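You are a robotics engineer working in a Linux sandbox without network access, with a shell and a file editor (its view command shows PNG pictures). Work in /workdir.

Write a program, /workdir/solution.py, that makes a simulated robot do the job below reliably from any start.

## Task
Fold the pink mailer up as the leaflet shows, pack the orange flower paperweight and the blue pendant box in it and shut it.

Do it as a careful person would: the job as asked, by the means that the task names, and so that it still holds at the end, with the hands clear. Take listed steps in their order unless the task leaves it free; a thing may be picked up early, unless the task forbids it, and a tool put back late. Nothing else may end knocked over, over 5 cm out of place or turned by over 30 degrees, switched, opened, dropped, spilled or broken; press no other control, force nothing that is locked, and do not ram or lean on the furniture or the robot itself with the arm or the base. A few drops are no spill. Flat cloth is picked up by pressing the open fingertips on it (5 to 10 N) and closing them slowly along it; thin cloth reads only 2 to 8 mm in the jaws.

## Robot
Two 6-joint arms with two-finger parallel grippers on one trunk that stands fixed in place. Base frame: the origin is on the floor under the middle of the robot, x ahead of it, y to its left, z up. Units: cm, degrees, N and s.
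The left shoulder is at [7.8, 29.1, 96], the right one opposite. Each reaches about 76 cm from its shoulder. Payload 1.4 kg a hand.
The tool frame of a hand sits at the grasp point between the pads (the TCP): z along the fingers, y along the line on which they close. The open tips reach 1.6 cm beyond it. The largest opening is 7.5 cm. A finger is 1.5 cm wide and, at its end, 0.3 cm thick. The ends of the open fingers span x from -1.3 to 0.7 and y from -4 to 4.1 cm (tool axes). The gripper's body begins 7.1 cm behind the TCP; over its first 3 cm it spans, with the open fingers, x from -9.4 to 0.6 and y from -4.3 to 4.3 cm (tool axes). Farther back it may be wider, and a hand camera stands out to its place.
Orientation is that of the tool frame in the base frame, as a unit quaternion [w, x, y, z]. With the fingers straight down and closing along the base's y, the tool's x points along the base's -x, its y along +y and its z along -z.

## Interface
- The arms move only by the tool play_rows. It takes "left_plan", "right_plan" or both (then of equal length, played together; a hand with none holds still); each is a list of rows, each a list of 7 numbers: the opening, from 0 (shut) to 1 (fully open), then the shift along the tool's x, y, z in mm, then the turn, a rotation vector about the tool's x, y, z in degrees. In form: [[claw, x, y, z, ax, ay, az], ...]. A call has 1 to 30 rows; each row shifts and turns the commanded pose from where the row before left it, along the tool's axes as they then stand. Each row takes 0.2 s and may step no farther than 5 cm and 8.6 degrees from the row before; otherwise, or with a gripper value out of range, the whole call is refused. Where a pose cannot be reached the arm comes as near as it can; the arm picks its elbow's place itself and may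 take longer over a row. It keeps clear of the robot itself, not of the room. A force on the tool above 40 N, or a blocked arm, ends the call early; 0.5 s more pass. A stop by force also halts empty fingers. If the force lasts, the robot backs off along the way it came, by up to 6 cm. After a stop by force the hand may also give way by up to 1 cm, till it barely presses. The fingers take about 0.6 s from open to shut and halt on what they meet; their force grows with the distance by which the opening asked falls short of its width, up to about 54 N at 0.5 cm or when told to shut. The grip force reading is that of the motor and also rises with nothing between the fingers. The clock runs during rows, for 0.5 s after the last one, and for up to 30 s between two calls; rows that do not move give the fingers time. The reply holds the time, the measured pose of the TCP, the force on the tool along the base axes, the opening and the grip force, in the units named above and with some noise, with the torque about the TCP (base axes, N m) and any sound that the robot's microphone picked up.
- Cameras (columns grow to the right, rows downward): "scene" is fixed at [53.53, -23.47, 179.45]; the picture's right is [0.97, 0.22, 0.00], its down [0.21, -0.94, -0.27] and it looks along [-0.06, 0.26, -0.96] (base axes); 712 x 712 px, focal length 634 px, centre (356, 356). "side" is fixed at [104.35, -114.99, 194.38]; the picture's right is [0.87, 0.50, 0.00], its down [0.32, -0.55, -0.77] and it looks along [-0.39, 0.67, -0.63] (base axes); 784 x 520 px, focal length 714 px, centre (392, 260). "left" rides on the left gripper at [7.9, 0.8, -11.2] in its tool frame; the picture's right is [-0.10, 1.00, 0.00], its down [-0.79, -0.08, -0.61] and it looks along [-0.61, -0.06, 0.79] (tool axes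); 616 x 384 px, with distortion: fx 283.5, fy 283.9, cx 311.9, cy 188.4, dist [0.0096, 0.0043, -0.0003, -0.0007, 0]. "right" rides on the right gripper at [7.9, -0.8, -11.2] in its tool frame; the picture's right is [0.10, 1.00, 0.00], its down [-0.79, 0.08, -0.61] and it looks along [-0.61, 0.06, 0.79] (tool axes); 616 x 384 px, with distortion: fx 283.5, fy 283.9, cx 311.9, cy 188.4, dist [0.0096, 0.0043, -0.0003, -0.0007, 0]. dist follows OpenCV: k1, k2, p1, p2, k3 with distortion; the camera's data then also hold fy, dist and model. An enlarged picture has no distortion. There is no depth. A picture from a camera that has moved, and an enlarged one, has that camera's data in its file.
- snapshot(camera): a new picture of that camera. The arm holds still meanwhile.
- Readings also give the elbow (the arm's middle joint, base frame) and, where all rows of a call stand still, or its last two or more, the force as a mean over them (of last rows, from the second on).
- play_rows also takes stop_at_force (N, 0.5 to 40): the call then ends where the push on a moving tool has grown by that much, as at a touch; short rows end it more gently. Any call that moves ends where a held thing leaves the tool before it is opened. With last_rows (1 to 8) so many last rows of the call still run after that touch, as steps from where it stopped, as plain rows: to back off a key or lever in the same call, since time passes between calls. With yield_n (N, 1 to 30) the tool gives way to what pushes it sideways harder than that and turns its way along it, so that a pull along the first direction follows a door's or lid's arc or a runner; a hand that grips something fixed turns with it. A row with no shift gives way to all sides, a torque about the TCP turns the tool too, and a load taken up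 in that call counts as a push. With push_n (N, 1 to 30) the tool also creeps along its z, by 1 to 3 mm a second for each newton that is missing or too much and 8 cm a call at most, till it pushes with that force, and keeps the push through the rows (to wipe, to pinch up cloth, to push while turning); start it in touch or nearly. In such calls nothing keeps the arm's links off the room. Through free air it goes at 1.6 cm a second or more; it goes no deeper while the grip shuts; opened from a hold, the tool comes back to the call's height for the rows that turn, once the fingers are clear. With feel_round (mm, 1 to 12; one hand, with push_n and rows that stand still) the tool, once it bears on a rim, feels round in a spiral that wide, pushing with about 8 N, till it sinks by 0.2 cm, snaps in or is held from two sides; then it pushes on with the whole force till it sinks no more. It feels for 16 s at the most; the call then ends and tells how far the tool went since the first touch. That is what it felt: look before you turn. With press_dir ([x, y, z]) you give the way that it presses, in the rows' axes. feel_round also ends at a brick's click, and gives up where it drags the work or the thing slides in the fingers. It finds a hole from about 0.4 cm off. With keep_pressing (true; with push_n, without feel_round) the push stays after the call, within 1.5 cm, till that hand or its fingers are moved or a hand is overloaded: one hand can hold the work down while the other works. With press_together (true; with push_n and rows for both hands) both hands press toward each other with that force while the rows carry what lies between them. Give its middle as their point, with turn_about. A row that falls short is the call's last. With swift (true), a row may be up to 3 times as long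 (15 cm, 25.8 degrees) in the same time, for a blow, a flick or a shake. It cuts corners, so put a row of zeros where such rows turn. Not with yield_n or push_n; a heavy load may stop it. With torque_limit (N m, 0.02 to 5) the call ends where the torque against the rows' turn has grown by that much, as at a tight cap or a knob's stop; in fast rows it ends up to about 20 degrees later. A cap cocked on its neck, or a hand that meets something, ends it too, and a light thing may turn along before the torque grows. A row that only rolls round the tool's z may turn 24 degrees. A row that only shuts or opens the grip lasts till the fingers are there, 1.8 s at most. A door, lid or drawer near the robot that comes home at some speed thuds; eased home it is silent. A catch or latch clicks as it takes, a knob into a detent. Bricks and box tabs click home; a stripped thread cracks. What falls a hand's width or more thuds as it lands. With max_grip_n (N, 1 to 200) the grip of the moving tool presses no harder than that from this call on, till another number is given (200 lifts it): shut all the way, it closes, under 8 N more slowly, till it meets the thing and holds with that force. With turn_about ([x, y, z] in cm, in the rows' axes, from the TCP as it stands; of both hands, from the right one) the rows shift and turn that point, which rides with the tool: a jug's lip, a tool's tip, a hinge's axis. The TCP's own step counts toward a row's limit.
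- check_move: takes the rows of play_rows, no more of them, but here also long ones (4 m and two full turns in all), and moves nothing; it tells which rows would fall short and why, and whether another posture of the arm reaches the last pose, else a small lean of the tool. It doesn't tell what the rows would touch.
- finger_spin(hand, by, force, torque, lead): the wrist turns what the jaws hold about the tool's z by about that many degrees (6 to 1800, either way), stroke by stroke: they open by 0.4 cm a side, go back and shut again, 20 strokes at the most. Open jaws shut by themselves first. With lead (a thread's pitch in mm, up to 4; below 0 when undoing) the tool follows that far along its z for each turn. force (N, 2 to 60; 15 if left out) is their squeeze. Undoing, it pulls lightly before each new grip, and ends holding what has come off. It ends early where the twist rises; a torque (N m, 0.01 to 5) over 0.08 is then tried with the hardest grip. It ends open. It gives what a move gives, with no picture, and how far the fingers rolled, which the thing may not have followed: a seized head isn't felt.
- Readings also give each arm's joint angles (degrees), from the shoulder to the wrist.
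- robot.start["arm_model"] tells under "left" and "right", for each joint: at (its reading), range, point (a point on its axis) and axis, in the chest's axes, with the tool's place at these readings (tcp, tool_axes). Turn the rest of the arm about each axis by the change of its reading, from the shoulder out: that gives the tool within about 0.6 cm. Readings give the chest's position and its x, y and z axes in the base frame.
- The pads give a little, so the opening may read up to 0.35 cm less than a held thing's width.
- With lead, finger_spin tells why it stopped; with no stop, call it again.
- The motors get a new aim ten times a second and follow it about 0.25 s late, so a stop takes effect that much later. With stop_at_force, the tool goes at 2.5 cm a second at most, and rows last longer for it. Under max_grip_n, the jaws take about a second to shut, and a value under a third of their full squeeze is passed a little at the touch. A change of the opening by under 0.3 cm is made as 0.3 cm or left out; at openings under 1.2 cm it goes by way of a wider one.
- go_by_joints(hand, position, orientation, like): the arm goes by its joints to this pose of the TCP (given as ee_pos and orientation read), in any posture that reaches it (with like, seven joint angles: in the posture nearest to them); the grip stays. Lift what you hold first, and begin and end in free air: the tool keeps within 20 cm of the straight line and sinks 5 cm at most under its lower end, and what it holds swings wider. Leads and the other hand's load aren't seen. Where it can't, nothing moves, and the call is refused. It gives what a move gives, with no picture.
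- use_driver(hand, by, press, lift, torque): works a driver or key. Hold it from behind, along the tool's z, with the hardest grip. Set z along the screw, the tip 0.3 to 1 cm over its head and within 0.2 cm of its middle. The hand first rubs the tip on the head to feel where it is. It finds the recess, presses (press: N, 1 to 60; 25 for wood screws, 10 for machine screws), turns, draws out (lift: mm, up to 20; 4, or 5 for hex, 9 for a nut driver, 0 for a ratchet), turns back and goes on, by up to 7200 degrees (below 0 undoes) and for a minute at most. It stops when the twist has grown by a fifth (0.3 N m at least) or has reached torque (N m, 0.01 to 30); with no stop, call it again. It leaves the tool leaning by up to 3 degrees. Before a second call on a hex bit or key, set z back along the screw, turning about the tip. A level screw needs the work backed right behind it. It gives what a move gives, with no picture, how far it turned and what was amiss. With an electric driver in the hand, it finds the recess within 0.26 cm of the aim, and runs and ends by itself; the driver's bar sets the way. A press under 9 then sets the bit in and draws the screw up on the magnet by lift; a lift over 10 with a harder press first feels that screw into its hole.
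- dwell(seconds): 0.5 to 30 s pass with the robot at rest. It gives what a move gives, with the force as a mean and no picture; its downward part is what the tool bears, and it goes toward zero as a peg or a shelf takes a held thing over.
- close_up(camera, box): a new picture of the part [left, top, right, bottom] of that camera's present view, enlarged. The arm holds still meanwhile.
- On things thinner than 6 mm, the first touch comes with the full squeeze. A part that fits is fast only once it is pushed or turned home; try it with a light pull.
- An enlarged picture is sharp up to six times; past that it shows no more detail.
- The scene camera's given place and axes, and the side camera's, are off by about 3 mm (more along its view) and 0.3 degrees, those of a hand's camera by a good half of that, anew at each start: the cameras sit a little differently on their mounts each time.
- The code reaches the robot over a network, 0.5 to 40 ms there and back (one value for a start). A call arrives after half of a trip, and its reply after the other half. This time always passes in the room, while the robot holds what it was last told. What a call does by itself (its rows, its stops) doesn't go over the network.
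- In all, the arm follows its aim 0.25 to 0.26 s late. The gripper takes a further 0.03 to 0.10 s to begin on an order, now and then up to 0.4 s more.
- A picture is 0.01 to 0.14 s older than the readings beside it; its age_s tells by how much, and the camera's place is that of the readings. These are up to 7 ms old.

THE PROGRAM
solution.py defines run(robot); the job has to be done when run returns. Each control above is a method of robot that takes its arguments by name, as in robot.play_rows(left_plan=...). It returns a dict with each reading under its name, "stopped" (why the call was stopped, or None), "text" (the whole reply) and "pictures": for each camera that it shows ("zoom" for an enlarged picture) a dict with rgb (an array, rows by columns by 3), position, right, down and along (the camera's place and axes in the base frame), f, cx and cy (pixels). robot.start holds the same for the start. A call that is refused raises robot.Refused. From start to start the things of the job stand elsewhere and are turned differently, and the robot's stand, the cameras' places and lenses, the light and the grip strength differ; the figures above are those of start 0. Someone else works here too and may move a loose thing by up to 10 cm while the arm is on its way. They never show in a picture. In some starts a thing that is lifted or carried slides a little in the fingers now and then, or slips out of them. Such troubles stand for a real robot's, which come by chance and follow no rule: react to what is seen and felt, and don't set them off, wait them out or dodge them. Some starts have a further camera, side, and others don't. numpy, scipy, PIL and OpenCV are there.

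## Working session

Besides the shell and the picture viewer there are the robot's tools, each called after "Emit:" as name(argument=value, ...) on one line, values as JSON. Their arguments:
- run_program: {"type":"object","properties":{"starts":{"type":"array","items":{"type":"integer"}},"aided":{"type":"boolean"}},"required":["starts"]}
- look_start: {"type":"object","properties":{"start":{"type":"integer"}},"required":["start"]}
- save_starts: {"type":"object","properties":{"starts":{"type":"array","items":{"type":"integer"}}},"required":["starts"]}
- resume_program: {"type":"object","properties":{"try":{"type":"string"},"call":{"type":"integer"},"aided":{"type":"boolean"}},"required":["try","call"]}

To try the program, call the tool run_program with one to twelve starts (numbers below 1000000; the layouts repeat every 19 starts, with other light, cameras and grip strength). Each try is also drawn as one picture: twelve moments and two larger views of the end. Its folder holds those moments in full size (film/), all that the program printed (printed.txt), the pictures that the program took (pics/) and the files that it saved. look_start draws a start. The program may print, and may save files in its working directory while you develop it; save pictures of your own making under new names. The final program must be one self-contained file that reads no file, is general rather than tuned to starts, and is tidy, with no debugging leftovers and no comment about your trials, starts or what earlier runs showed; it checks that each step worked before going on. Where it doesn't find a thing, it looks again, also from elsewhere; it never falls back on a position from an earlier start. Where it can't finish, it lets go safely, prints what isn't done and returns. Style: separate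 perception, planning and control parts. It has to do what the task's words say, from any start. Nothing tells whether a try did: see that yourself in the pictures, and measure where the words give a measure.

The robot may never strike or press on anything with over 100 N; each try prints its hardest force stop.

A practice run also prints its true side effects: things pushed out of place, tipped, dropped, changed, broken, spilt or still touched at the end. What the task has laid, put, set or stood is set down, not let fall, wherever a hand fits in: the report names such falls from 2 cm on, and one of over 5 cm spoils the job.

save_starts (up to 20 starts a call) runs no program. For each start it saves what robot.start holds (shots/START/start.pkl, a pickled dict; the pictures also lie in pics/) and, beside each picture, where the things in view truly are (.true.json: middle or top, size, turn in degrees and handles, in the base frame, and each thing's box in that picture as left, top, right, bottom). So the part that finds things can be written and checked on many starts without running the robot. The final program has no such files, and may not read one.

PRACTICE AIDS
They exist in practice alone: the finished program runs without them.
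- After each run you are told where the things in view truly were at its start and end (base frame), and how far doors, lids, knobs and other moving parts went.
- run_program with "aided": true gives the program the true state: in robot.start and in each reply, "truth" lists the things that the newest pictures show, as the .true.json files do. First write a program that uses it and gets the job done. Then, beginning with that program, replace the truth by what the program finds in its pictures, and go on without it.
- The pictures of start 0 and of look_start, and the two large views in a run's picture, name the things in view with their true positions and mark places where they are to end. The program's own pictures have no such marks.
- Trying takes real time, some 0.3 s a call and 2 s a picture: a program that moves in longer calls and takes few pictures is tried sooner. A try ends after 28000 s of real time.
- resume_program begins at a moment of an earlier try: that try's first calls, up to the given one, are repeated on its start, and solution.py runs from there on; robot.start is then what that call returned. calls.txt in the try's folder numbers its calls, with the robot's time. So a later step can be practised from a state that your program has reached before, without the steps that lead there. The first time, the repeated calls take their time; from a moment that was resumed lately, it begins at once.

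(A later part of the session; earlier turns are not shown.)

```bash
cd /workdir && cat src/g_job.py
```

```text
# ============================================================================ the job

SWINGS = (-25, 30)  # outward and inward


class Job:
    """Looks, chooses the next step, has it done, and looks again."""

    def __init__(self, robot):
        self.hands = Hands(robot)
        self.eyes, self.scene = self.hands.eyes, None
        self.board, self.items, self.packed = None, {}, False

    @property
    def mailer(self):
        return self.scene.mailer

    def stages(self):
        return [
            ("find the things", self.get_ready),
            ("free the blank", self.free_blank),
            ("fold up the front wall", lambda: self.work_through(front_wall_step)),
            ("fold up the back wall", lambda: self.work_through(back_wall_step)),
            ("fold in the ears", lambda: self.work_through(ear_step)),
            ("roll in the sides", lambda: self.work_through(lambda folds, tries: side_step(folds, tries, self.hands.locked))),
            ("pack the paperweight and the pendant box", self.pack),
            ("fold in the lid's wings", lambda: self.work_through(wing_step)),
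            ("tuck the lid in", lambda: self.work_through(lid_step)),
        ]

    # ---------------------------------------------------------------- looking

    def level(self, point):
        """The height of what would carry an item at a place."""
        on_board = self.board and self.board.block().distance(np.r_[point[:2], TABLE]) < 0.3
        return TABLE + (BOARD_HEIGHT if on_board else CARD if self.in_tray(point) else 0)

    def in_tray(self, point):
        return (np.abs((point - self.mailer.origin) @ self.mailer.axes)[:2] < [WALL_U, HALF_DEPTH]).all()

    def spot(self, view, name):
        rim = np.array([self.mailer.at(u, v, 5.3) for u, v in product((-7.7, 7.7), (-4.9, 4.9))])
        return find_item(view, name, self.level, rim)

    def note_item(self, item):
        if item and (not self.scene.table or self.scene.table.distance(item.foot) < 0):
            self.items[item.name] = item
            self.scene.things[item.name] = item.block()
            return item
        return None

    def note_loose_things(self, view):
        """Takes in whatever a view from above shows of the leaflet, the board and the items."""
        leaflet, known = find_leaflet(view, self.mailer), self.scene.things.get("leaflet")
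        if leaflet and known and np.linalg.norm(leaflet.centre - known.centre) < 15:
            self.scene.things["leaflet"] = leaflet
        self.board = find_board(view, self.board)
        if self.board:
            self.scene.things["board"] = self.board.block()
        for name in SEATS:
            self.note_item(self.spot(view, name))

    def note_furniture(self, view):
        if leaflet := find_leaflet(view, self.mailer) or self.scene.things.get("leaflet"):
            corner, axes = find_table(view, leaflet, self.mailer.origin)
            self.scene.things.update(leaflet=leaflet, wall=Block((-TABLE_WIDTH - 30, -10, 0), (-TABLE_WIDTH, 80, 120), corner, axes))
            self.scene.table = Block((-TABLE_WIDTH, 0, -99), (0, 60, 99), corner, axes)

    def swing_arms(self, angle):
        """Swings the resting arms about their shoulders, those that have room for it."""
        posture = REST + [angle, 0, 0, 0, 0, 0]
        for hand in SIDE:
            room = self.scene.clearance(arm_balls(hand, posture, FULL_GAP), other=self.hands.arms[OTHER[hand]].balls())
            if angle == 0 or room > 2 and (self.scene.table or angle > 0):
                with suppress(Stuck):
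                    self.hands.travel(self.scene, hand, Pose(*forward(hand, posture), FULL_GAP))

    def views_from_above(self):
        """Views of the whole table, with the arms at rest and then swung either way."""
        for angle in (0, *SWINGS):
            self.swing_arms(angle)
            yield self.eyes.view("scene")

    def views_from_aside(self):
        """Views from the resting hands, tilted up to see the back of the table, and set right by the mailer in them."""
        for hand, tilt in product(("right", "left"), (-22, -8)):
            self.hands.rest(self.scene)
            tip, R = forward(hand, REST)
            with suppress(Stuck):
                self.hands.travel(self.scene, hand, Pose(tip, R @ turn(Y, tilt), FULL_GAP))
            yield aimed(self.eyes.view(hand), self.mailer, 3, (5, 4, 3, 2, 1))

    def views_of(self, points):
        """Ever more views of some places, and then of the whole table."""
        for point in points:
            yield self.eyes.view("scene", point, 16)
            for hand in SIDE:
                plan = plan_viewpoint(self.scene, hand, point, 30)
                if plan.cost < FAIR:
                    with suppress(Stuck):
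                        self.hands.travel(self.scene, hand, plan.poses[0])
                    view = self.eyes.view(hand)
                    self.hands.rest(self.scene)
                    yield view
        yield from self.views_from_above()

    def locate(self, name, near=None):
        """Looks for an item, near a place, on the board and in the mailer, till it is seen."""
        points = [near, self.board and self.board.foot, self.mailer.origin]
        for view in self.views_of(point for point in points if point is not None):
            if self.note_item(self.spot(view, name)):
                self.hands.rest(self.scene)
                return self.items[name]
        self.hands.rest(self.scene)
        raise Stuck(f"the {name} isn't to be seen")

    def survey(self):
        """Finds everything from above, or else from aside."""
        for view in self.views_from_above():
            self.scene.mailer = fit_place(view, search_mailer(view, self.mailer, range(-180, 180, 4)))
            self.note_furniture(view)
            self.note_loose_things(view)
            if self.scene.table and self.board and len(self.items) == len(SEATS) and agreement(view, self.mailer, 0.5)[0] > 0.4:
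                return
        if not self.scene.table:
            leaflet = next(filter(None, (find_leaflet(aside, self.mailer) for aside in self.views_from_aside())), None)
            if not leaflet:
                raise Stuck("the table and the leaflet aren't to be seen")
            self.scene.things["leaflet"] = leaflet
            self.note_furniture(view)

    def calibrate(self):
        """Looks at the flat blank with each hand's camera in several postures, and learns where the hands truly are."""
        for _ in range(3):
            self.hands.rest(self.scene)
            self.scene.mailer = self.find_mailer(self.eyes.view_of(self.mailer))[0]
            shots = [("scene", self.eyes.as_given("scene", self.mailer.at(0, 6), 27))]
            for hand in SIDE:
                for pose in plan_tour(self.scene, hand):
                    with suppress(Stuck):
                        self.hands.travel(self.scene, hand, pose)
                        self.hands.wait(0.5)
                        shots.append((hand, self.eyes.as_given(hand)))
                self.hands.rest(self.scene)
            if self.eyes.in_place(self.mailer) and np.median(self.eyes.calibrate(self.mailer, shots)) > 0.6:
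                self.scene.misreadings = {hand: arm.misreading for hand, arm in self.hands.arms.items()}
                return
        raise Stuck("the hands' cameras don't agree on where the mailer lies")

    def get_ready(self):
        self.scene = Scene(Mailer((40, 0), -90), {})
        self.survey()
        self.calibrate()
        for name in SEATS.keys() - self.items.keys():
            with suppress(Stuck):
                self.locate(name)
        self.look()

    def find_mailer(self, view, other_folds=()):
        """The mailer, folded as thought or else in another way, as a view from above shows it; and that view, or a new one if it has moved."""
        shapes = [self.mailer, self.mailer.folded(dict(other_folds))][:1 + bool(other_folds)]
        likeness = lambda pair: agreement(pair[1], pair[0])[0]
        best = max(((fit_place(view, shape), view) for shape in shapes), key=likeness)
        if likeness(best) > 0.6:
            return best
        whole = self.eyes.view("scene")
        found = [fit_place(whole, search_mailer(whole, shape, range(-100, 101, 4))) for shape in shapes]
        views = [self.eyes.view_of(mailer) for mailer in found]
        return max(best, *((fit_place(again, mailer), again) for mailer, again in zip(found, views)), key=likeness)

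    def look(self, doubtful=()):
        """Takes the arms out of the way and sees how the mailer lies and is folded, and where the items are.

        doubtful gives the panels that have been worked on, with the folds that they have if not those thought.
        """
        self.hands.rest(self.scene)
        mailer, above = self.find_mailer(self.eyes.view_of(self.mailer), doubtful)
        others = [self.eyes.view_of(mailer, hand) for hand in SIDE]
        for angle in SWINGS:
            if any(all(is_covered(view, mailer, panel) for view in (above, *others[2:])) for panel in doubtful):
                self.swing_arms(angle)
                others.append(self.eyes.view_of(mailer))
        self.hands.rest(self.scene)
        self.scene.mailer = fit_mailer(above, others, mailer, doubtful)
        for side in self.hands.locked:  # its inner folds are better known than they are seen
            if self.mailer.folds[side + " outer wall"] > 80:
                self.scene.mailer = self.mailer.folded(dict(zip(side_flap(side)[1:], ROLLED[1:])))
        if not self.packed:
            self.note_loose_things(self.eyes.view("scene"))

    # ---------------------------------------------------------------- folding

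    def free_blank(self):
        """Slides the blank from under the leaflet's stand, if that rests on it."""
        for _ in range(4):
            if self.scene.things["leaflet"].distance(rim_points(self.mailer, slice(None))[0] + 0.5 * Z).min() > 0.3:
                return
            self.attempt(Step("pull the blank from under the leaflet", plan_pull_out, "pull_out", {}, None))

    def move_mailer(self, goal):
        """Takes the mailer toward a place, leg by leg, as long as that gets it nearer."""
        setbacks = 0
        while (left := stride(self.mailer.place, goal)) > 2 and setbacks < 3:
            plan = plan_move(self.scene, goal)
            if plan.cost > RISKY:
                return
            (self.hands.drag if plan.hold_poses else self.hands.shift)(self.scene, plan)
            self.scene.mailer = self.mailer.put(plan.end)
            self.look()
            setbacks += stride(self.mailer.place, goal) > left - 1

    def make_room(self, planner, favourite, elsewhere=False):
        """A plan for a step, for which the mailer is first moved if it has to be, or if the step keeps failing where it is."""
        plan = planner(self.scene)
        for again in (False, True):
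            if favourite is not None and (plan.cost > (FAIR if again else EASY) or elsewhere and not again):
                self.move_mailer(find_place(self.scene, planner, favourite, elsewhere and not again))
                plan = planner(self.scene)
        if plan.cost > RISKY:
            raise Stuck("the arms can't get at it")
        return plan

    def attempt(self, step, elsewhere=False):
        try:
            plan = self.make_room(step.planner, step.place, elsewhere)
            getattr(self.hands, step.skill)(self.scene, plan)
        except Stuck as trouble:
            print(f"Trying to {step.name}: {trouble}")
            self.hands.release(self.scene)
            self.look(step.folds)
        else:
            before = {panel: self.mailer.folds[panel] for panel in step.folds}
            self.scene.mailer = self.mailer.folded(step.folds)
            self.look(before)

    def work_through(self, next_step):
        """Takes steps, each chosen by the folds as they are seen, till none is left."""
        tries = Counter()
        while step := next_step(self.mailer.folds, tries):
            if tries[step.name] == 6:
                raise Stuck(f"failed to {step.name}")
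            self.hands.failures = tries[step.name]
            self.attempt(step, tries[step.name] in (2, 4))
            tries[step.name] += 1

    # ---------------------------------------------------------------- packing

    def is_packed(self, item):
        return all(self.in_tray(corner) for corner in item.corners())

    def next_carry(self, loose):
        """The plan that brings an item into the tray, or first to a place from which that is easier."""
        def planner(scene):
            plan = cheapest(plan_packing(scene, item) for item in loose)
            return plan if plan.cost < EASY else cheapest([plan, plan_parking(scene, plan.item)])

        return self.make_room(planner, TRAY_PLACE)

    def pack(self):
        """Carries the items into the tray till both are seen lying in it."""
        places = {name: self.items[name].foot if name in self.items else None for name in SEATS}
        self.hands.failures = 0
        for _ in range(12):
            items = [self.locate(name, place) for name, place in places.items()]
            places = {item.name: item.foot for item in items}
            loose = [item for item in items if not self.is_packed(item)]
            if not loose:
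                self.packed = True
                for name in SEATS:
                    del self.scene.things[name]
                return
            try:
                plan = self.next_carry(loose)
                self.hands.carry(self.scene, plan, self.spot)
                places[plan.item.name] = plan.foot
                del self.scene.things[plan.item.name]
                self.hands.failures = 0
            except Stuck as trouble:
                print(f"Trying to pack: {trouble}")
                self.hands.failures += 1
                self.hands.release(self.scene)
            self.look()
        raise Stuck("failed to pack " + " and ".join(item.name for item in loose))


def run(robot):
    job = Job(robot)
    stages = job.stages()
    for done, (_, stage) in enumerate(stages):
        try:
            stage()
        except Stuck as trouble:
            job.hands.release(job.scene)
            job.hands.rest(job.scene)
            print(f"Stopped: {trouble}. Not done: " + "; ".join(name for name, _ in stages[done:]) + ".")
            return
    print("The mailer is folded, packed and shut.")
```

```bash
cd /workdir && sed -n 1,130p src/e_steps.py
```

```text
# ============================================================================ planning: ways to touch and hold

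FRONT, BACK, LID, TUCK = "front wall", "back wall", "lid", "tuck flap"
RIGID = 1000  # how steady a hand has to be that has hold of card
BOTH_FINGERS, FLARE = np.r_[FINGER_BALLS, FINGER_BALLS * [1, -1, 1, 1]], 30


def angle_between(a, b):
    return np.degrees(np.arccos(np.clip((a * b).sum(-1), -1, 1)))


def beyond(x, limit, width):
    return (np.maximum(x - limit, 0) / width) ** 2


def rise(R, way):
    """The angle by which a hand, from its tips to its wrist, runs along a way."""
    return 90 - angle_between(-R[..., 2], way)


def wedge(R, way):
    """The same for whichever of the fingers' two edges runs along it less: the straight one, or the one that flares."""
    return np.minimum(rise(R, way), 90 - angle_between(-R[..., 2] * cos(FLARE) - R[..., 0] * sin(FLARE), way) + 4)


def whichever(R):
    return np.zeros(len(R))


def upright(width):
    return lambda R: (angle_between(-R[..., 2], Z) / width) ** 2


def with_jaws(closing, pointing):
    """Both attitudes in which the jaws close along one way and point along another."""
    return np.array([np.c_[np.cross(y, pointing), y, pointing] for y in (closing, -closing)])


def swung(attitudes, axis, angles):
    return (turn(axis, np.array(angles))[:, None] @ attitudes).reshape(-1, 3, 3)


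PRESS_GAP, PINCH_GAP = 5.0, 3.4
LEVEL_JAWS = swung(swung(FINGERS_DOWN, Y, range(-56, 57, 8)), Z, range(0, 360, 15))


def on_face(point, normal, gap=0.0):
    return lambda R: point + normal * (gap + tip_reach(R, normal))[..., None]


def outward(panel):
    """+1 for a panel of the right side, -1 for one of the left."""
    return 1 if panel.startswith("right") else -1


def side_flap(side):
    return side + " outer wall", side + " wall top", side + " inner wall"


def pushing(mailer, panel, u, v, also=()):
    """The station at which shut fingertips push on a panel's outer face."""
    origin, axes = mailer.frames()[panel]
    point, normal, sides = mailer.on(panel, u, v), -axes[:, 2], PANEL_SIDES[panel]

    def stand_off(R):
        local = (point + BOTH_FINGERS[:, :3] @ transpose(R) - origin) @ axes
        beside = np.maximum((local[..., :2] @ sides[:, :2].T + sides[:, 2]).max(-1), 0)
        bulge = BOTH_FINGERS[:, 3] ** 2 - beside**2
        return np.maximum(tip_reach(R, normal), np.where(bulge > 0, np.sqrt(np.abs(bulge)) + local[..., 2], -9).max(-1))

    def liking(R):
        return ((stand_off(R) - tip_reach(R, normal)) / 0.9) ** 2 + beyond(-rise(R, normal), -8, 25) + upright(55)(R)

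    place = lambda R: point + normal * (CARD / 2 + stand_off(R))[..., None]
    return Station(place, liking, mailer=mailer, touching=(panel, *also))


def round_the_edge(first, panel):
    """Stations that lead from beyond a panel's free edge to behind it."""
    axes = first.mailer.frames()[panel][1]
    behind, past = -1.1 * axes[:, 2], 2.5 * axes @ PANELS[panel][2]
    station = lambda shift, back, touching: Station(
        lambda R: first.place(R) + shift - back * R[..., 2], first.liking, mailer=first.mailer, touching=touching, steady=20, attitudes=first.attitudes)
    return [station(behind + past, 3, ()), station(behind + past, 0, ()), station(behind, 0, (panel,))]


def under_the_edge(mailer, panel, spots, liking, attitudes=None):
    """Stations that slide shut fingertips under a raised edge, clear of the table, on which they would jam."""
    return [Station(on_face(mailer.at(u, v), Z, height), liking, touching=(panel,), steady=20, attitudes=attitudes)
            for (u, v), height in zip(spots, (2.5, 0.5, 0.5))]


class Hold:
    """A way for the helping hand to keep the mailer in place: it presses with a force, or pinches."""

    def __init__(self, stations, attitudes=None, press=3.0, pinch=0.0, thickness=CARD):
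        self.stations, self.attitudes, self.press, self.pinch, self.thickness = stations, attitudes, press, pinch, thickness


def pressing_base(mailer, spots, states, front=-HALF_DEPTH):
    """The holds that press on the base, behind a line, with both tips of the open jaws, so that it can't turn either."""
    holds = []
    for u, v in spots:
        fits = lambda R, v=v: beyond(np.abs(R[..., 1] @ mailer.way(0, PRESS_GAP / 2)), v - front, 0.15)
        above = Station(on_face(mailer.at(u, v, 2.5), Z, CARD), lambda R, fits=fits: upright(38)(R) + fits(R), PRESS_GAP, touching=("base",))
        down = [Station(on_face(mailer.at(u, v), Z, CARD), upright(38 * len(states)), PRESS_GAP, state, ("base",), steady=30) for state in states]
        holds.append(Hold([above, *down], mailer.axes @ LEVEL_JAWS, press=19))
    return holds


def pinching(mailer, panel, spots, states, press=3.0):
    normal, pointing = mailer.facing(panel), -mailer.frames()[panel][1] @ PANELS[panel][2]
    attitudes = swung(with_jaws(normal, pointing), normal, range(-60, 61, 10))
    holds, touching = [], (panel,)
    for spot in spots:
        point = mailer.on(panel, *spot)
        stations = [Station(point - 4.5 * pointing, upright(30), PINCH_GAP, mailer),
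                    Station(point, whichever, PINCH_GAP, mailer, touching, steady=30)]
        stations += [Station(point, whichever, CARD, state, touching, steady=30) for state in states]
        holds.append(Hold(stations, attitudes, press, pinch=25))
    return holds


def holding_blank(mailer, s, states):
    """The holds that keep the blank down from its right (+1) or left side, once the front wall stands."""
    return pressing_base(mailer, [(s * u, 0) for u in (1, 4)], states) + pinching(mailer, FRONT, [(s * u, -8.2) for u in (3, 5.5, -3)], states, 9)
```

```bash
cd /workdir && sed -n 365,474p src/e_steps.py
```

```text
    states = [second[k].mailer for k in (3, 6, 8)]
    propped = mailer.folds[OTHER[side] + " outer wall"] < 80
    holds = [propping(mailer, OTHER[side] + " back ear", states)] if propped else pinching_side(mailer, OTHER[side], states)
    plan = plan_with_help(scene, side, first + second, holds)
    plan.propped = propped
    plan.creasing, plan.rolling, last = plan.poses[:len(first)], plan.poses[len(first):-1], plan.poses[-1]
    plan.rocking = [Pose(last.tip - mailer.way(s * shift, 0), turn(mailer.way(0, s), tilt) @ last.R, 0, last.load) for shift, tilt in ((0, 7), (0.4, -7))]
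    return plan


def holding_tray(mailer, hand, states):
    """The holds by which a hand keeps the finished tray in place."""
    s = outward(hand)
    return pinching(mailer, FRONT, [(s * u, -8.2) for u in (3, -3, 5.5)], states) + pinching_side(mailer, hand, states)


def plan_turn(scene, hand, panel, spot, leans, top):
    """The jaws pinch a standing flap and turn it about its crease."""
    mailer = scene.mailer
    axes = mailer.frames()[panel][1]
    attitudes = swung(with_jaws(axes[:, 2], -axes @ PANELS[panel][2]), axes[:, 2], leans)
    point, touching = mailer.on(panel, *spot), (panel,)
    stations = [Station(lambda R: point - 4.5 * R[..., 2], whichever, 3.5, touching=touching), Station(point, whichever, 3.5, touching=touching, steady=50)]
    angles = fold_angles(mailer.folds[panel], top, 19)[1:]
    for state in [mailer.folded({panel: angle}) for angle in angles]:
        stations.append(Station(state.on(panel, *spot), upright(150), CARD, state, touching, steady=50, turned=state.frames()[panel][1] @ axes.T))
    plan = plan_with_help(scene, hand, stations, holding_tray(mailer, OTHER[hand], [station.mailer for station in stations[2:]]), attitudes)
    plan.panel, plan.angles = panel, angles
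    return plan


def plan_turn_wing(scene, wing, top):
    s = outward(wing)
    return plan_turn(scene, wing.split()[0], wing, (s * (WING_U + 2.7), 16.3), s * np.arange(45, 81, 5), top)


def plan_turn_tuck_flap(scene, top):
    return cheapest(plan_turn(scene, hand, TUCK, (outward(hand) * 4.5, TUCK_V + 2.3), -outward(hand) * np.arange(0, 91, 10), top) for hand in SIDE)


def astride_lid(mailer, flap, stroke):
    """Stations at which one finger is behind the lid and the other before it, on a flap.

    The stroke lists (u, v, the lid's fold, the flap's fold, the fingers' room before and behind the lid, their push).
    """
    stations = []
    for u, v, lid, fold, ahead, behind, push in stroke:
        state, turned = mailer.folded({LID: lid, flap: fold}), turn(mailer.way(1, 0), lid - mailer.folds[LID])
        stations.append(Station(state.on(LID, u, v, (ahead - behind) / 2), upright(70), ahead + behind, state, (flap, LID, TUCK), push, 50, turned))
    return stations


def along_lid(mailer, leans):
    axes = mailer.frames()[LID][1]
    return swung(with_jaws(axes[:, 2], -axes[:, 1]), axes[:, 2], leans)


def plan_squeeze_wing(scene, wing):
    """The jaws wipe a half folded wing toward the lid and shut on both."""
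    mailer, s, hand = scene.mailer, outward(wing), wing.split()[0]
    inward, start = mailer.way(-s, 0), mailer.folds[wing]
    stations = astride_lid(mailer, wing, [(s * u, v, mailer.folds[LID], fold, ahead, behind, force * inward) for u, v, fold, ahead, behind, force in (
        (13.5, 18.5, start, 2.4, 1.6, 0), (12.2, 16.3, start, 2.4, 1.6, 0), (8.4, 16.3, 90, 2.4, 1.1, 3), (6.6, 16.3, 122, 2.6, 0.6, 3.5),
        (5.1, 16.3, 135, 2.7, 0.4, 3), (5.1, 16.3, 150, 2.1, 0.15, 1), (5.1, 16.3, 90, 5.2, 2.3, 0), (11, 22, 90, 5.2, 2.3, 0))])
    attitudes = along_lid(mailer, s * np.arange(-55, -14, 5))
    leading = np.maximum(-attitudes[..., 2] @ inward, -(attitudes[..., 2] * cos(40) + attitudes[..., 0] * sin(40)) @ inward)
    plan = plan_with_help(scene, hand, stations, holding_tray(mailer, OTHER[hand], [stations[3].mailer]), attitudes[leading < 0.1])
    plan.shut, plan.held = 5, 5
    return plan


def plan_squeeze_tuck_flap(scene, tipped=None):
    """The jaws wipe the half folded tuck flap toward the lid and shut on both; then they may tip the lid forward."""
    mailer = scene.mailer
    lid = rest = mailer.folds[LID]
    along = -mailer.frames()[LID][1][:, 1]
    slanting = np.interp(mailer.folds[TUCK], (45, 70), (1.1, 2.6))  # keeps the finger from missing a steep flap's edge
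    stroke = [(0, TUCK_V + above, lid, fold, ahead, behind, force * along) for above, fold, ahead, behind, force in (
        (5, mailer.folds[TUCK], slanting, 5.5 - slanting, 0), (2, 62, 2.6, 2.9, 2), (0.1, 92, 3.2, 2.3, 6), (-1.5, 118, 2.9, 1.7, 6),
        (-2.8, 130, 3.0, 0.6, 5), (-4, 136, 3.3, 0.3, 3), (-4, 136, 3.3, 0.2, 2))]
    if tipped:
        stroke += [(0, TUCK_V - 4, angle, 136, 3.3, 0.2, -3 * Z) for angle in np.linspace(lid, tipped, 5)[1:]]
        rest = max(SPRING_BACK * tipped, lid)
    held = len(stroke) - 1
    stroke += [(0, TUCK_V + above, rest, fold, ahead, behind, NO_LOAD) for above, fold, ahead, behind in (
        (-4, 136, 3.3, 0.2), (-3.3, 90, 5.4, 1.1), (2, 84, 5.4, 1.1))]
    stations, attitudes = astride_lid(mailer, TUCK, stroke), along_lid(mailer, range(-35, 36, 5))
    states = [station.mailer for station in stations[:5:2]]
    plan = cheapest(plan_alone(scene, hand, stations, attitudes) if tipped else
                    plan_with_help(scene, hand, stations, holding_tray(mailer, OTHER[hand], states), attitudes) for hand in SIDE)
    plan.shut, plan.held = 6, held
    return plan


def plan_shut(scene):
    """One fingertip presses the lid down while the other keeps the tuck flap in, till that is behind the front wall."""
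    mailer, across = scene.mailer, scene.mailer.way(1, 0)
    start, stations = mailer.folds[LID], []
    stroke = [(start, 0, 7.4, 5, 0), (start, 0, 7.4, 0, 0)]
    if start < 77:
        tucking = (50, 0, 7.4, 2), (50, 0, 5.5, 2), (51, 0, 4.3, 3), (52, 1, 3.3, 3), (64, 10, 3.4, 4), (77, 15, 3.6, 5)
        least_lean, least_gap = np.interp(start, (52, 64, 77), (0, 10, 15)), np.interp(start, (52, 77), (3.3, 3.6))
        stroke += [(angle, max(lean, least_lean), max(gap, least_gap), 0, force) for angle, lean, gap, force in tucking]
    for angle, lean, gap, above, force in stroke + [(82, 5, 4.6, 0, 5), (90, -3, 4.7, 0, 6), (90, -3, 7.4, 4, 0)]:
        state, turned = mailer.folded({LID: max(angle, start)}), turn(across, lean)
        place = state.on(LID, 0, TUCK_V - 3.7, -CARD / 2) + turned @ mailer.way(0, -gap / 2) + above * Z
        stations.append(Station(place, upright(70), gap, state, (LID, TUCK, FRONT), -force * Z, 50, turned))
    stations[-2] = stations[-2].straining(-13 * Z)
    attitudes = swung(with_jaws(mailer.way(0, 1), -Z), mailer.way(0, 1), range(-24, 25, 6))
    return cheapest(plan_alone(scene, hand, stations, attitudes) for hand in SIDE)
```

```bash
cd /workdir && cat tools/brief.py && python3 tools/brief.py 106_start100 | tail -32
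```

```text
"""brief.py RUN [from]: one line a step"""
import sys,re
def brief(run,first=0):
    prev={}; line=''; n=0
    for l in open(f'/workdir/runs/{run}/printed.txt'):
        l=l.rstrip()
        if l.startswith('TEXT') and re.fullmatch(r"TEXT \d+ \['head pan[^']*'\]",l): continue
        if l.startswith('STEP'): line+=l[5:].replace(' call ',' @').replace('raise the edge of the','lift').replace('fold up the ','').replace('fold in the ','')
        elif l.startswith('  plan '): line+=' ['+l[7:8]+l.split()[-1]+']'
        elif l.startswith('  move to'): line+=' mv'+re.sub(r'\s+',' ',l[9:])
        elif l.startswith('   plan_move'): line+=' (%s%s)'%('drag' if l.count('array')>2 else 'shift',re.search(r'float64\(([\d.]+|inf)',l).group(1) if 'float64' in l else '')
        elif l.startswith(('Trying','STUCK','Stopped','Traceback','The mailer')): line+=' !!'+l.split(': ',1)[-1]
        elif l.startswith('TEXT'): line+=' <'+re.sub(r'hand out of reach, approached as far as the arm can','short',l[5:])[:110]+'>'
        elif l.startswith('LOOK'): look=l
        elif l.startswith('TRUE'):
            t,e=l[5:].split('| err'); p=[float(x) for x in t[1:t.index(']')].split()]; f={k:int(v) for k,v in re.findall(r'(\w+)=(-?\d+)',t)}
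            ep=[float(x) for x in e[e.index('[')+1:e.index(']')].split()]; ef={k:int(v) for k,v in re.findall(r'(\w+)=(-?\d+)',e) if abs(int(v))>7}
            line+=' => %.1f,%.1f,%.0f '%tuple(p)+' '.join(f'{k}={f.get(k,0)}' for k in {**prev,**f} if abs(f.get(k,0)-prev.get(k,0))>2)
            if ef or max(abs(ep[0]),abs(ep[1]),abs(ep[2])/3)>0.7: line+=' ERR %s %s'%(ep,' '.join(f'{k}{v:+d}' for k,v in ef.items()))
            prev=f
        elif l.startswith('MARK'):
            n=int(l.split()[1])
            if n>=first: print(line.strip(),'#%d'%n)
            line=''
        elif l and not l.startswith(('STAGE','   in_place','   find_place','   calibrate')): line+=' ?'+l[:100]
    if line: print(line)
if __name__=='__main__': brief(sys.argv[1],int(sys.argv[2]) if len(sys.argv)>2 else 0)
lift right inner wall @258 [l3] => 40.4,18.0,-71 RIW=20 #273
left front ear @273 [l10] => 40.3,17.9,-71 FW=86 LFE=91 #305
right front ear @305 [r5] => 40.4,18.0,-72 RFE=103 #339
right back ear @339 [r24] => 40.6,17.9,-72 RBE=88 #370
left back ear @370 [l6] => 40.4,17.8,-73 LBE=91 #397
roll in the right side @397 [r29] <447 ['stopped in row 2 (right hand): the held thing left the tool; the commanded pose is now the measured one'> <455 ['heard: click']> => 39.9,16.9,-75 FW=89 BW=89 RFE=89 RIW=98 ROW=90 RWT=81 #468
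roll in the left side @468 [l21] <525 ['heard: click']> => 40.1,16.7,-76 LIW=97 LOW=90 LWT=82 #536
[l8] => 40.2,16.6,-76 #558
[l20] => 40.3,16.8,-76 #580
bend the left lid wing @582 [l13] => 40.3,16.7,-76 LLW=63 #603
left lid wing @603 [l3] => 40.2,16.8,-76 LLW=91 #627
bend the right lid wing @627 mv [ 38 12 -80] (shift0.1) => 37.7,11.9,-80 #639
[r18] => 37.8,11.8,-81 RLW=63 #662
right lid wing @662 [r13] => 37.9,11.8,-81 RLW=91 #687
bend the tuck flap @687 mv [ 44 12 -80] (shift2.0) => 43.6,12.2,-80 #700
mv [ 44 24 -80] (shift9.0) => 43.8,23.8,-80 #712
[r80] => 43.7,24.0,-79 LLW=87 TF=44 #735
tuck flap @735 [l22] => 44.1,24.0,-80 TF=50 #759
tuck flap @759 mv [ 31.92 30.82 -64.58] (shift12.5) => 31.5,30.7,-65 #771
mv [ 31.92 30.82 -64.58] [l68] <784 ['stopped in row 2 (left hand): the force on the tool passed its limit at 44 N (the readings are from afte> !!an arm was stopped by what it met => 31.4,30.9,-65 #803
tuck flap @803 mv [ 31.92 30.82 -64.58] mv [ 31.92 30.82 -64.58] [l70] <813 ['stopped in row 21 (left hand): the force on the tool passed its limit at 41 N (the readings are from aft> !!an arm was stopped by what it met => 31.4,31.2,-65 #832
tuck flap @832 mv [ 31.92 30.82 -64.58] mv [ 31.92 30.82 -64.58] [l70] <841 ['stopped in row 21 (left hand): the force on the tool passed its limit at 41 N (the readings are from aft> !!an arm was stopped by what it met => 36.0,24.8,-61 RLW=73 ERR [0.28, 0.05, 0.22] RLW+16 #857
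tuck flap @857 mv [ 44 12 -80] (shift5.0) => 39.7,18.4,-70  ERR [0.25, 0.08, -0.35] RLW+14 #868
(shift5.2) => 43.6,12.2,-80  ERR [0.18, 0.05, 0.18] LFE-8 #880
[l22] => 43.7,12.3,-80 TF=74 ERR [0.15, 0.09, 0.19] LFE-8 #901
tip the lid @901 [l9] <913 ['stopped in row 7 (left hand): the held thing left the tool; the commanded pose is now the measured one']> => 41.2,12.1,-86 TF=89 RWT=95 L=10 ERR [0.18, 0.07, -0.61] RWT-15 #924
tip the lid @924 [l7] <936 ['stopped in row 8 (left hand): the held thing left the tool; the commanded pose is now the measured one']> => 38.1,13.0,-93 RIW=84 ERR [0.27, 0.12, -0.24] RWT-15 RIW+16 #946
tip the lid @946 mv [ 44 12 -80] (shift147.3) mv [ 44 12 -80] (shift147.3) [l69] <958 ['stopped in row 7 (left hand): the held thing left the tool; the commanded pose is now the measured one']> => 35.1,14.1,-98  ERR [0.22, 0.09, -0.49] RWT-15 RIW+16 #968
tip the lid @968 mv [ 44 12 -80] (shift142.4) mv [ 44 12 -80] (shift142.4) !!the arms can't get at it => 35.1,14.1,-98  ERR [0.21, 0.1, -0.49] RWT-15 RIW+16 #971
tip the lid @971 mv [ 44 12 -80] (shift128.8) mv [ 44 12 -80] (shift128.8) !!the arms can't get at it => 35.1,14.1,-98  ERR [0.22, 0.1, -0.5] RWT-15 RIW+16 #974
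tip the lid @974 mv [ 44 12 -80] (shift128.9) mv [ 44 12 -80] (shift128.9) !!the arms can't get at it => 35.1,14.1,-98  ERR [0.21, 0.1, -0.5] RWT-15 RIW+16 #977
 !!STUCK failed to tip the lid
```

```bash
cd /workdir && for s in 107 102 108 109; do echo "== $s"; python3 tools/brief.py 106_start$s | awk '/bend the left lid wing/{f=1} f' | cut -c1-330; done
```

```text
== 107
bend the left lid wing @638 [l14] => 39.6,15.9,-80 LLW=62 #662
left lid wing @662 [l6] => 39.6,16.0,-80 LLW=91 #683
bend the right lid wing @683 [r27] => 39.6,16.0,-79 RLW=63 #706
right lid wing @706 [r18] => 39.4,16.1,-80 RLW=90 #731
bend the tuck flap @731 [r25] => 39.7,16.3,-80 LWT=88 LIW=91 TF=51 ERR [-0.1, 0.07, -0.65] LWT-8 LIW+9 #754
tuck flap @754 [l19] => 39.9,15.4,-81 RLW=72 ERR [-0.16, 0.14, -0.51] RLW+15 LWT-8 LIW+9 #782
tuck flap @782 [l24] => 39.9,15.6,-81  ERR [-0.13, 0.09, -0.56] RLW+9 LWT-8 LIW+9 #806
tuck flap @806 mv [ 44 12 -80] (shift9.8) => 44.2,12.3,-80  ERR [-0.14, 0.06, -0.14] LWT-8 LIW+9 #817
[l25] => 44.3,12.1,-80  ERR [-0.14, 0.06, -0.52] LWT-8 LIW+9 #842
tuck flap @842 [l26] => 44.3,12.1,-80 TF=66 ERR [-0.18, 0.13, -0.15] LWT-8 LIW+9 #866
tip the lid @866 [l9] <876 ['stopped in row 8 (left hand): the held thing left the tool; the commanded pose is now the measured one']> => 41.4,11.4,-85 L=10 TF=94 RWT=95 ERR [-0.12, 0.09, -0.05] RWT-15 LWT-8 LIW+9 #888
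tip the lid @888 [l6] => 38.2,12.2,-91 TF=91 RIW=84 ERR [-0.2, 0.13, -0.02] RWT-15 RIW+16 LWT-8 LIW+9 #904
tip the lid @904 mv [ 44 12 -80] (shift151.5) [l58] => 35.2,13.0,-97  ERR [-0.15, 0.19, -0.1] RWT-15 RIW+16 LWT-8 LIW+9 #923
tip the lid @923 mv [ 44 12 -80] (shift152.2) mv [ 44 12 -80] (shift152.2) !!the arms can't get at it => 35.2,13.0,-97  ERR [-0.15, 0.19, -0.1] RWT-15 RIW+16 LWT-8 LIW+9 #926
tip the lid @926 mv [ 44 12 -80] (shift152.3) mv [ 44 12 -80] (shift152.3) !!the arms can't get at it => 35.2,13.0,-97  ERR [-0.15, 0.19, -0.12] RWT-15 RIW+16 LWT-8 LIW+9 #929
tip the lid @929 mv [ 44 12 -80] (shift152.3) mv [ 44 12 -80] (shift152.3) !!the arms can't get at it => 35.2,13.0,-97  ERR [-0.14, 0.19, -0.11] RWT-15 RIW+16 LWT-8 LIW+9 #932
 !!STUCK failed to tip the lid
== 102
bend the left lid wing @623 [l13] => 42.7,7.9,-81 LLW=62 #646
left lid wing @646 [l4] => 42.0,8.3,-81 LLW=92 #671
bend the right lid wing @671 [r18] => 41.6,8.1,-82 RLW=62 #695
right lid wing @695 [r13] => 41.7,8.1,-83 RLW=90 #720
bend the tuck flap @720 mv [ 44 24 -80] (shift9.6) => 44.1,23.3,-80 #733
[r22] => 44.2,23.6,-81 TF=44 #757
tuck flap @757 [l21] => 44.3,23.2,-81 TF=56 #782
tuck flap @782 mv [ 38.04 28.17 -77.68] (shift25.5) !!no free way for the right arm => 44.3,23.2,-81 #785
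tuck flap @785 mv [ 37.93 29.12 -73.77] (shift67.1) => 37.9,28.7,-74 #797
mv [ 38.74 27.76 -72.36] [l68] !!no free way for the right arm => 37.9,28.7,-74 #800
tuck flap @800 mv [ 38.74 27.76 -72.36] mv [ 38.74 27.76 -72.36] [l68] !!no free way for the right arm => 37.9,28.7,-74 #803
tuck flap @803 mv [ 38.74 27.76 -72.36] mv [ 38.74 27.76 -72.36] [l68] !!no free way for the right arm => 37.9,28.7,-74 #806
tuck flap @806 mv [ 38.74 27.76 -72.36] mv [ 38.74 27.76 -72.36] [l68] !!no free way for the right arm => 37.9,28.7,-74 #809
 !!STUCK failed to fold in the tuck flap
== 108
bend the left lid wing @596 [l15] => 43.7,17.3,-83 LLW=63 ERR [-0.69, 0.14, -0.17] RFE-26 #618
left lid wing @618 [l3] => 43.5,17.4,-83 LLW=92 ERR [-0.7, 0.05, -0.16] RFE-26 #651
bend the right lid wing @651 mv [ 38 9 -80] (shift0.1) => 38.7,8.9,-80 #663
[r19] => 38.7,8.9,-80 RLW=63 #690
right lid wing @690 [r15] => 39.1,9.6,-76 #720
right lid wing @720 [r12] => 39.1,9.5,-77 RLW=92 #750
bend the tuck flap @750 mv [ 46 27 -96] (shift4.6) => 42.7,18.0,-87 #763
(shift11.3) => 46.2,26.6,-96 #775
[r21] => 46.2,26.6,-95 TF=50 #799
tuck flap @799 mv [ 35.67 30.77 -67.58] (shift99.1) => 41.6,28.3,-82 #812
(shift12.5) => 36.7,30.4,-68 #825
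mv [ 33.16 29.66 -67.03] (shift8.6) => 33.6,29.8,-67 #838
[l73] <851 ['stopped in row 2 (left hand): the force on the tool passed its limit at 41 N (the readings are from afte> !!an arm was stopped by what it met => 33.7,30.0,-67 #873
tuck flap @873 mv [ 41.08 6.72 -109.67] (shift8.3) => 37.6,18.7,-88 #886
(shift10.3) !!no free way for the right arm => 37.6,18.7,-88 #897
tuck flap @897 mv [ 34.07 30.21 -66.93] (shift9.4) => 34.5,29.9,-67 #910
mv [ 41.08 6.72 -109.67] (shift8.2) => 38.0,18.6,-88 #923
(shift10.6) => 41.9,6.8,-109  ERR [-0.74, 0.25, 0.04] #935
[r76] !!the mailer isn't where it was => 42.8,3.9,-111  ERR [-0.77, 0.13, 0.25] #952
tuck flap @952 [r23] <967 ['stopped in row 4 (right hand): the held thing left the tool; the commanded pose is now the measured one'> => 42.7,3.8,-111 TF=74 ERR [-0.78, 0.19, -0.55] #987
tip the lid @987 [r10] => 42.2,4.6,-107 L=26 ERR [-0.8, 0.15, -0.01] #1008
tip the lid @1008 [l5] => 46.0,3.6,-106 L=45 TF=78 ERR [-0.79, 0.26, 0.33] #1031
shut the lid @1031 [l0] => 46.3,4.0,-104 L=53 TF=60 ERR [-0.75, 0.2, -0.31] #1067
tip the lid @1067 mv [ 44 12 -80] (shift213.6) [r8] => 52.0,2.9,-106 TF=78 ERR [23.49, 11.2, -76.95] FW-26 BW-47 L+39 TF+44 RBE+30 RLW+29 LFE-90 LLW+25 #1085
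== 109
bend the left lid wing @754 [l13] => 39.2,14.3,-82 LLW=63 #776
left lid wing @776 [l3] => 39.1,14.3,-82 LLW=89 #797
bend the right lid wing @797 [r24] => 39.0,14.4,-82 RLW=63 #820
right lid wing @820 [r17] => 39.0,14.4,-83 RLW=92 #845
bend the tuck flap @845 [r30] => 39.7,14.7,-84 RLW=84 LWT=86 LIW=93 TF=50 #867
tuck flap @867 [l24] => 39.7,14.7,-84 #890
tuck flap @890 mv [ 31.99 31.91 -60.97] (shift15.9) => 36.1,23.5,-73 #902
(shift63.3) => 34.8,26.7,-70 #915
(shift12.0) => 32.8,32.1,-62 #927
[l15] => 32.8,32.2,-62 TF=55 #952
tuck flap @952 mv [ 31.99 31.91 -60.97] mv [ 31.99 31.91 -60.97] [l64] => 33.1,31.9,-63 RWT=93 RIW=86 ERR [-0.58, -0.24, -0.22] RWT-13 RIW+14 #976
tuck flap @976 [l15] => 33.1,32.1,-63 TF=72 ERR [-0.59, -0.3, -0.05] RWT-13 RIW+13 #998
tip the lid @998 mv [ 40 18 -80] (shift11.7) => 37.0,25.1,-71  ERR [-0.57, -0.22, -0.25] RWT-13 RIW+13 #1010
(shift12.3) => 40.7,17.8,-80  ERR [-0.59, -0.23, -0.19] RWT-13 RIW+13 #1022
[l7] <1033 ['stopped in row 1 (left hand): the held thing left the tool; the commanded pose is now the measured one'> => 40.7,17.1,-80 TF=82 RLW=88 L=32 ERR [-0.51, -0.22, -0.22] RWT-12 RIW+13 #1041
shut the lid @1041 [l0] => 41.0,17.1,-80 L=81 TF=97 ERR [-0.59, -0.19, -0.27] L+11 TF-14 RWT-12 RIW+13 RLW-14 LLW-27 #1068
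```

```bash
cd /workdir && for s in 103 104 105 106 110 111; do echo "== $s"; python3 tools/brief.py 106_start$s | awk '/bend the tuck flap/{f=1} f' | cut -c1-260; done
```

```text
== 103
bend the tuck flap @746 [r26] => 42.2,14.1,-85 TF=44 #769
tuck flap @769 [l19] => 42.2,14.3,-85 TF=77 #791
tip the lid @791 [l7] <803 ['stopped in row 1 (left hand): the held thing left the tool; the commanded pose is now the measured one']> => 42.3,13.7,-83 TF=82 L=33 #810
shut the lid @810 [l0] => 43.0,13.8,-84 L=91 TF=88 ERR [0.24, 0.3, 0.43] RLW-19 LLW-24 #835
== 104
bend the tuck flap @651 [r24] => 43.2,13.7,-83 TF=46 #674
tuck flap @674 [l15] => 43.3,13.6,-83 TF=78 RLW=86 #699
tip the lid @699 [l8] <709 ['stopped in row 2 (left hand): the held thing left the tool; the commanded pose is now the measured one']> => 43.1,12.8,-84 L=30 #718
shut the lid @718 [l0] => 43.8,12.8,-83 L=90 TF=89 ERR [-0.47, 0.07, -0.35] RFE-9 LLW-23 #743
== 105
bend the tuck flap @794 [r34] => 43.3,7.0,-85 TF=45 #817
tuck flap @817 [l18] => 43.3,6.9,-84 TF=73 #842
tip the lid @842 [l9] <852 ['stopped in row 2 (left hand): the held thing left the tool; the commanded pose is now the measured one']> => 43.3,6.5,-88 L=26 TF=81 #861
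shut the lid @861 [l0] => 44.3,6.7,-87 L=91 TF=88 ERR [-0.61, 0.31, -0.08] RFE+19 RLW-22 LLW-50 #887
== 106
bend the tuck flap @686 mv [ 48 24 -96] (shift5.5) => 43.4,17.0,-89 #699
(shift12.1) => 47.4,23.7,-96 #712
[r20] => 47.3,23.8,-95 TF=49 #734
tuck flap @734 mv [ 33.46 29.96 -67.56] (shift99.2) => 40.2,26.7,-81 #747
(shift63.7) => 33.0,29.7,-68 #760
mv [ 35.46 29.65 -68.16] (shift11.1) => 34.9,29.1,-68 #773
[l65] => 35.1,28.8,-68 TF=78 #794
tip the lid @794 mv [ 44 15 -80] (shift21.5) => 39.2,21.6,-74 #807
(shift71.5) => 43.3,14.8,-79 #820
[l7] => 43.1,13.7,-80 TF=82 L=31 #836
shut the lid @836 [l0] => 43.9,14.0,-80 L=91 TF=89 ERR [0.27, 0.39, -0.17] RLW-19 LFE+19 LLW-21 #862
== 110
bend the tuck flap @765 mv [ 44 12 -80] (shift2.5) => 44.5,11.9,-80 #778
[r20] => 44.5,12.2,-81 TF=46 #802
tuck flap @802 [l20] <818 ['stopped in row 4 (left hand): the held thing left the tool; the commanded pose is now the measured one']> => 44.4,12.4,-80 TF=78 #830
tip the lid @830 [l9] <842 ['stopped in row 1 (left hand): the held thing left the tool; the commanded pose is now the measured one']> => 44.2,11.5,-82 L=30 #849
shut the lid @849 [l0] => 44.8,11.9,-81 L=91 TF=89 ERR [-0.32, -0.02, -0.62] TF+22 RLW-16 LLW-24 #874
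== 111
bend the tuck flap @782 [r27] => 42.8,13.4,-84 TF=45 ERR [-0.78, 0.26, 0.32] RWT+10 #804
tuck flap @804 [l15] <819 ['stopped in row 4 (left hand): the held thing left the tool; the commanded pose is now the measured one']> => 42.6,13.6,-83 TF=76 ERR [-0.75, 0.22, 0.26] RWT+11 #831
tip the lid @831 [l9] <843 ['stopped in row 1 (left hand): the held thing left the tool; the commanded pose is now the measured one']> => 42.8,12.6,-84 L=32 ERR [-0.77, 0.26, 0.5] RWT+11 #850
shut the lid @850 [l0] => 43.1,12.7,-84 L=91 TF=88 ERR [-0.85, 0.21, 0.12] RWT+11 RLW-17 LLW-24 #876
```

```bash
cd /workdir && for r in runs/097_* runs/103_* runs/104_*; do r=$(basename $r); echo -n "$r: "; python3 tools/brief.py $r 2>/dev/null | awk '/bend the tuck flap/{f=1} f' | sed -E 's/<[0-9]+ \[.stopped in row [0-9]+ \((left|right) hand\): the held thing left[^>]*>/<lt>/g; s/ERR.*#/#/; s/ #[0-9]+//; s/ @[0-9]+//; s/bend the tuck flap/B/; s/tuck flap/SQ/; s/tip the lid/TIP/; s/shut the lid/SHUT/' | tr '\n' '|' | cut -c1-420; echo; done
```

```text
097_start57: B [r21] => 42.5,13.7,-83 TF=46|SQ [l2] => 42.9,13.3,-84 TF=81|TIP [l9] <lt> => 42.9,12.6,-84 L=32|SHUT [l0] => 43.5,12.6,-86 L=91 TF=88|

097_start58: B [r22] => 43.8,10.9,-82 TF=48|SQ [l3] => 44.1,10.7,-82 TF=81|TIP [l7] <lt> <lt> <lt> <lt> => 43.5,10.0,-83 L=32|SHUT [l0] => 44.2,10.1,-82 L=91 TF=88|

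097_start59: B mv [ 44 12 -80] (shift2.9) => 44.1,11.5,-81 |[r21] => 44.4,11.5,-82 TF=45|SQ [l5] => 44.2,11.3,-82 TF=83|TIP [l9] <lt> <lt> => 43.7,10.5,-83 L=31|SHUT [l0] => 44.3,10.5,-84 L=91 TF=88|

097_start60: 
097_start61: B [r25] => 40.5,11.7,-84 TF=44 RLW=82|SQ [l1] => 40.8,11.2,-84 TF=81|TIP [l7] => 40.7,10.8,-84 RLW=88 L=30|SHUT [l0] => 41.4,10.7,-83 L=91 TF=88|

097_start63: B mv [ 44 12 -80] (shift2.2) => 43.0,11.7,-80 |[r20] => 43.2,11.7,-80 TF=51|SQ [l2] => 43.1,11.4,-80 TF=81|TIP [l11] <lt> => 42.1,11.7,-87 L=23|SHUT [l0] <lt> => 42.4,11.7,-86 L=91 TF=88|

097_start65: 
097_start67: B mv [ 44 12 -80] (shift2.4) => 44.8,11.4,-81 |[r18] => 44.8,11.4,-81 TF=51|SQ [l2] => 45.1,11.4,-81 TF=82|TIP [l9] <lt> <lt> => 44.9,10.7,-82 L=31|SHUT [l0] => 45.8,11.0,-81 L=90 TF=89|

097_start69: B mv [ 44 12 -80] (shift2.3) => 44.6,11.9,-81 |[r19] <743 ['the left forearm leant on something, up to 6 N']> => 44.7,11.6,-81 TF=50|SQ [l3] <lt> => 44.5,11.3,-81 TF=82|TIP [l9] <lt> => 44.0,10.0,-83 L=30|SHUT [l0] => 44.5,10.2,-81 L=91 TF=88|

097_start72: B [r22] => 40.5,17.1,-87 TF=50|SQ [l0] => 40.5,17.0,-86 TF=82|TIP [l7] <lt> => 40.4,16.3,-86 L=31|SHUT [l0] => 41.3,16.6,-87 L=91 TF=89|

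097_start74: 
097_start75: B mv [ 48 27 -96] (shift10.8) => 47.3,26.5,-96 |[r15] => 47.2,26.7,-95 RLW=88 TF=49|SQ mv [ 44 12 -80] (shift104.1) => 46.4,23.1,-92 |(shift97.7) => 44.3,13.9,-78 |(shift9.2) => 43.7,12.1,-79 |[l2] <lt> => 43.7,11.8,-79 TF=81|TIP [l9] <lt> => 43.2,11.5,-83 L=27|SHUT [l0] => 43.9,11.8,-82 L=91 TF=88|

103_start60: B mv [ 46 27 -96] (shift5.5) => 43.7,20.0,-89 |(shift8.8) => 44.6,23.4,-93 |(shift11.4) => 45.8,27.2,-96 |[r16] => 46.2,27.4,-95 TF=47|SQ mv [ 44 12 -80] (shift105.3) => 45.8,24.5,-92 |(shift82.5) => 44.9,19.0,-85 |(shift12.2) => 43.7,12.2,-80 |[l1] => 43.7,12.1,-79 TF=82|TIP [l9] <lt> <lt> => 43.3,11.4,-79 L=31|SHUT [l0] => 44.0,11.8,-78 L=91 TF=88|

103_start76: B [r22] => 42.0,13.6,-83 TF=44|SQ [l2] => 42.2,13.4,-83 TF=81|TIP [l8] <lt> => 41.8,12.6,-83 L=31|SHUT [l0] => 42.2,12.7,-84 L=90 TF=89|

103_start77: B [r19] => 44.8,12.2,-81 TF=45|SQ [l4] => 45.0,12.0,-81 TF=81|TIP [l8] <lt> => 44.7,10.8,-81 L=31|SHUT [l0] => 44.8,10.9,-80 L=90 TF=90|

103_start79: 
103_start81: 
103_start83: B [r22] => 43.1,13.5,-84 TF=45|SQ [l2] => 43.3,13.5,-81 L=5 TF=69|TIP [l6] <lt> => 42.3,13.0,-83 L=26 TF=82|SHUT [l0] => 42.6,13.2,-82 L=91 TF=88|

103_start84: B mv [ 41.18 22.69 -87.47] (shift5.5) => 40.7,22.3,-88 |[r16] => 41.2,22.3,-88 TF=48|SQ [l2] => 41.1,22.1,-88 TF=82|TIP [l7] <lt> => 41.2,21.6,-88 L=33|SHUT [l0] => 41.7,21.7,-87 L=91 TF=88|

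104_start88: B [r26] => 39.7,12.6,-82 RLW=86 TF=46|SQ [l1] => 39.6,12.1,-82 TF=81|TIP [l8] <lt> => 39.2,11.9,-86 L=26|SHUT [l0] => 39.5,11.9,-87 L=91 TF=88|

104_start89: B mv [ 44 12 -80] (shift1.6) => 44.6,11.6,-80 |[r16] <763 ['the left forearm leant on something, up to 7 N']> => 45.0,11.6,-80 TF=48|SQ [l2] => 45.0,11.1,-80 TF=81|TIP [l11] => 44.9,10.4,-80 L=30 LLW=88|SHUT [l0] <830 ['stopped in row 5 (left hand): the force on the tool passed its limit at 40 N (the readings are from afte> !!an arm was stopped by what it met => 46.4,10.4,-79 L=92 TF=88|

104_start90: 
104_start91: B [r21] => 42.4,13.3,-83 TF=45|SQ [l2] => 42.5,13.1,-83 TF=81|TIP [l8] <lt> => 42.4,12.5,-83 L=32|SHUT [l0] => 43.0,12.6,-84 L=91 TF=89|

104_start92: B [r23] => 42.4,13.2,-86 TF=44|SQ [l2] => 41.4,13.0,-84 TF=63|SQ [l1] <lt> => 40.1,12.9,-82 TF=73|TIP [l7] => 39.5,12.2,-84 TF=82 L=29|SHUT [l0] => 40.0,12.3,-85 L=80 TF=98|SHUT [l0] => 41.1,12.5,-85 L=91 TF=88|press the lid home [l0] => 42.5,12.6,-85 |

104_start93: B mv [ 44 12 -80] (shift2.4) => 44.1,11.8,-80 |[r31] <727 ['the left forearm leant on something, up to 5 N']> => 43.9,11.8,-80 TF=52|SQ [l2] => 43.9,11.4,-80 TF=81|TIP [l9] <lt> => 43.3,10.6,-81 L=31|SHUT [l0] => 43.6,10.9,-80 L=91 TF=88|

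104_start94: B [r19] => 42.3,13.5,-84 LWT=85 LIW=94 TF=49|SQ [l1] => 42.1,13.0,-84 TF=81|TIP [l8] <lt> <lt> => 41.9,12.5,-85 L=32|SHUT [l0] <lt> => 40.6,12.4,-84 L=70 TF=103|SHUT [l0] => 41.7,12.8,-83 L=91 TF=88|

104_start95: B [r24] => 41.6,13.6,-83 TF=43|SQ [l2] => 42.0,13.3,-83 TF=81|TIP [l8] <lt> => 42.2,12.3,-83 L=33|SHUT [l0] => 42.9,12.5,-84 L=92 TF=88|

104_start96: B [r22] => 42.8,13.5,-84 TF=44|SQ [l2] => 43.0,13.3,-83 TF=81|TIP [l7] => 42.6,12.6,-83 L=30|SHUT [l0] => 43.2,12.9,-84 L=90 TF=89|

104_start97: B mv [ 44 12 -80] (shift3.9) => 44.0,11.6,-80 |[r21] <732 ['the left forearm leant on something, up to 6 N']> => 44.1,11.5,-80 TF=50|SQ [l2] => 44.2,11.5,-80 TF=81|TIP [l8] <lt> <lt> => 44.3,10.7,-81 L=33 LLW=88|SHUT [l0] => 44.4,11.0,-80 L=91 TF=88|

104_start98: B mv [ 44 0 -80] (shift5.4) => 43.2,0.0,-80 |mv [ 44 12 -80] (shift3.2) => 44.0,12.1,-80 |[r77] => 44.1,12.0,-81 TF=44|SQ [l3] => 47.1,12.2,-81 L=15 TF=69|TIP [l7] => 49.1,12.4,-78 L=38 TF=78|SHUT [l0] => 49.9,12.8,-73 L=53 TF=59|TIP mv [ 53.93 -0.03 -83.96] (shift205.0) mv [ 53.93 -0.03 -83.96] (shift205.0) [l75] => 55.2,13.9,-71 TF=74|SHUT [l1] => 55.4,14.4,-69 TF=57|TIP mv [ 53.93 -0.03 -83.96] (shift204.8) mv [ 5

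104_start99: B mv [ 44 12 -80] (shift4.8) => 43.2,12.1,-80 |mv [ 38 27 -80] (shift5.4) => 40.2,19.3,-80 |(shift7.3) => 37.2,27.1,-81 |[r14] => 37.4,27.2,-80 TF=50|SQ [l0] => 37.4,27.1,-79 TF=81|TIP [l10] <lt> => 37.6,27.1,-78 L=33|SHUT [l0] => 38.7,27.5,-78 L=91 TF=88|
```

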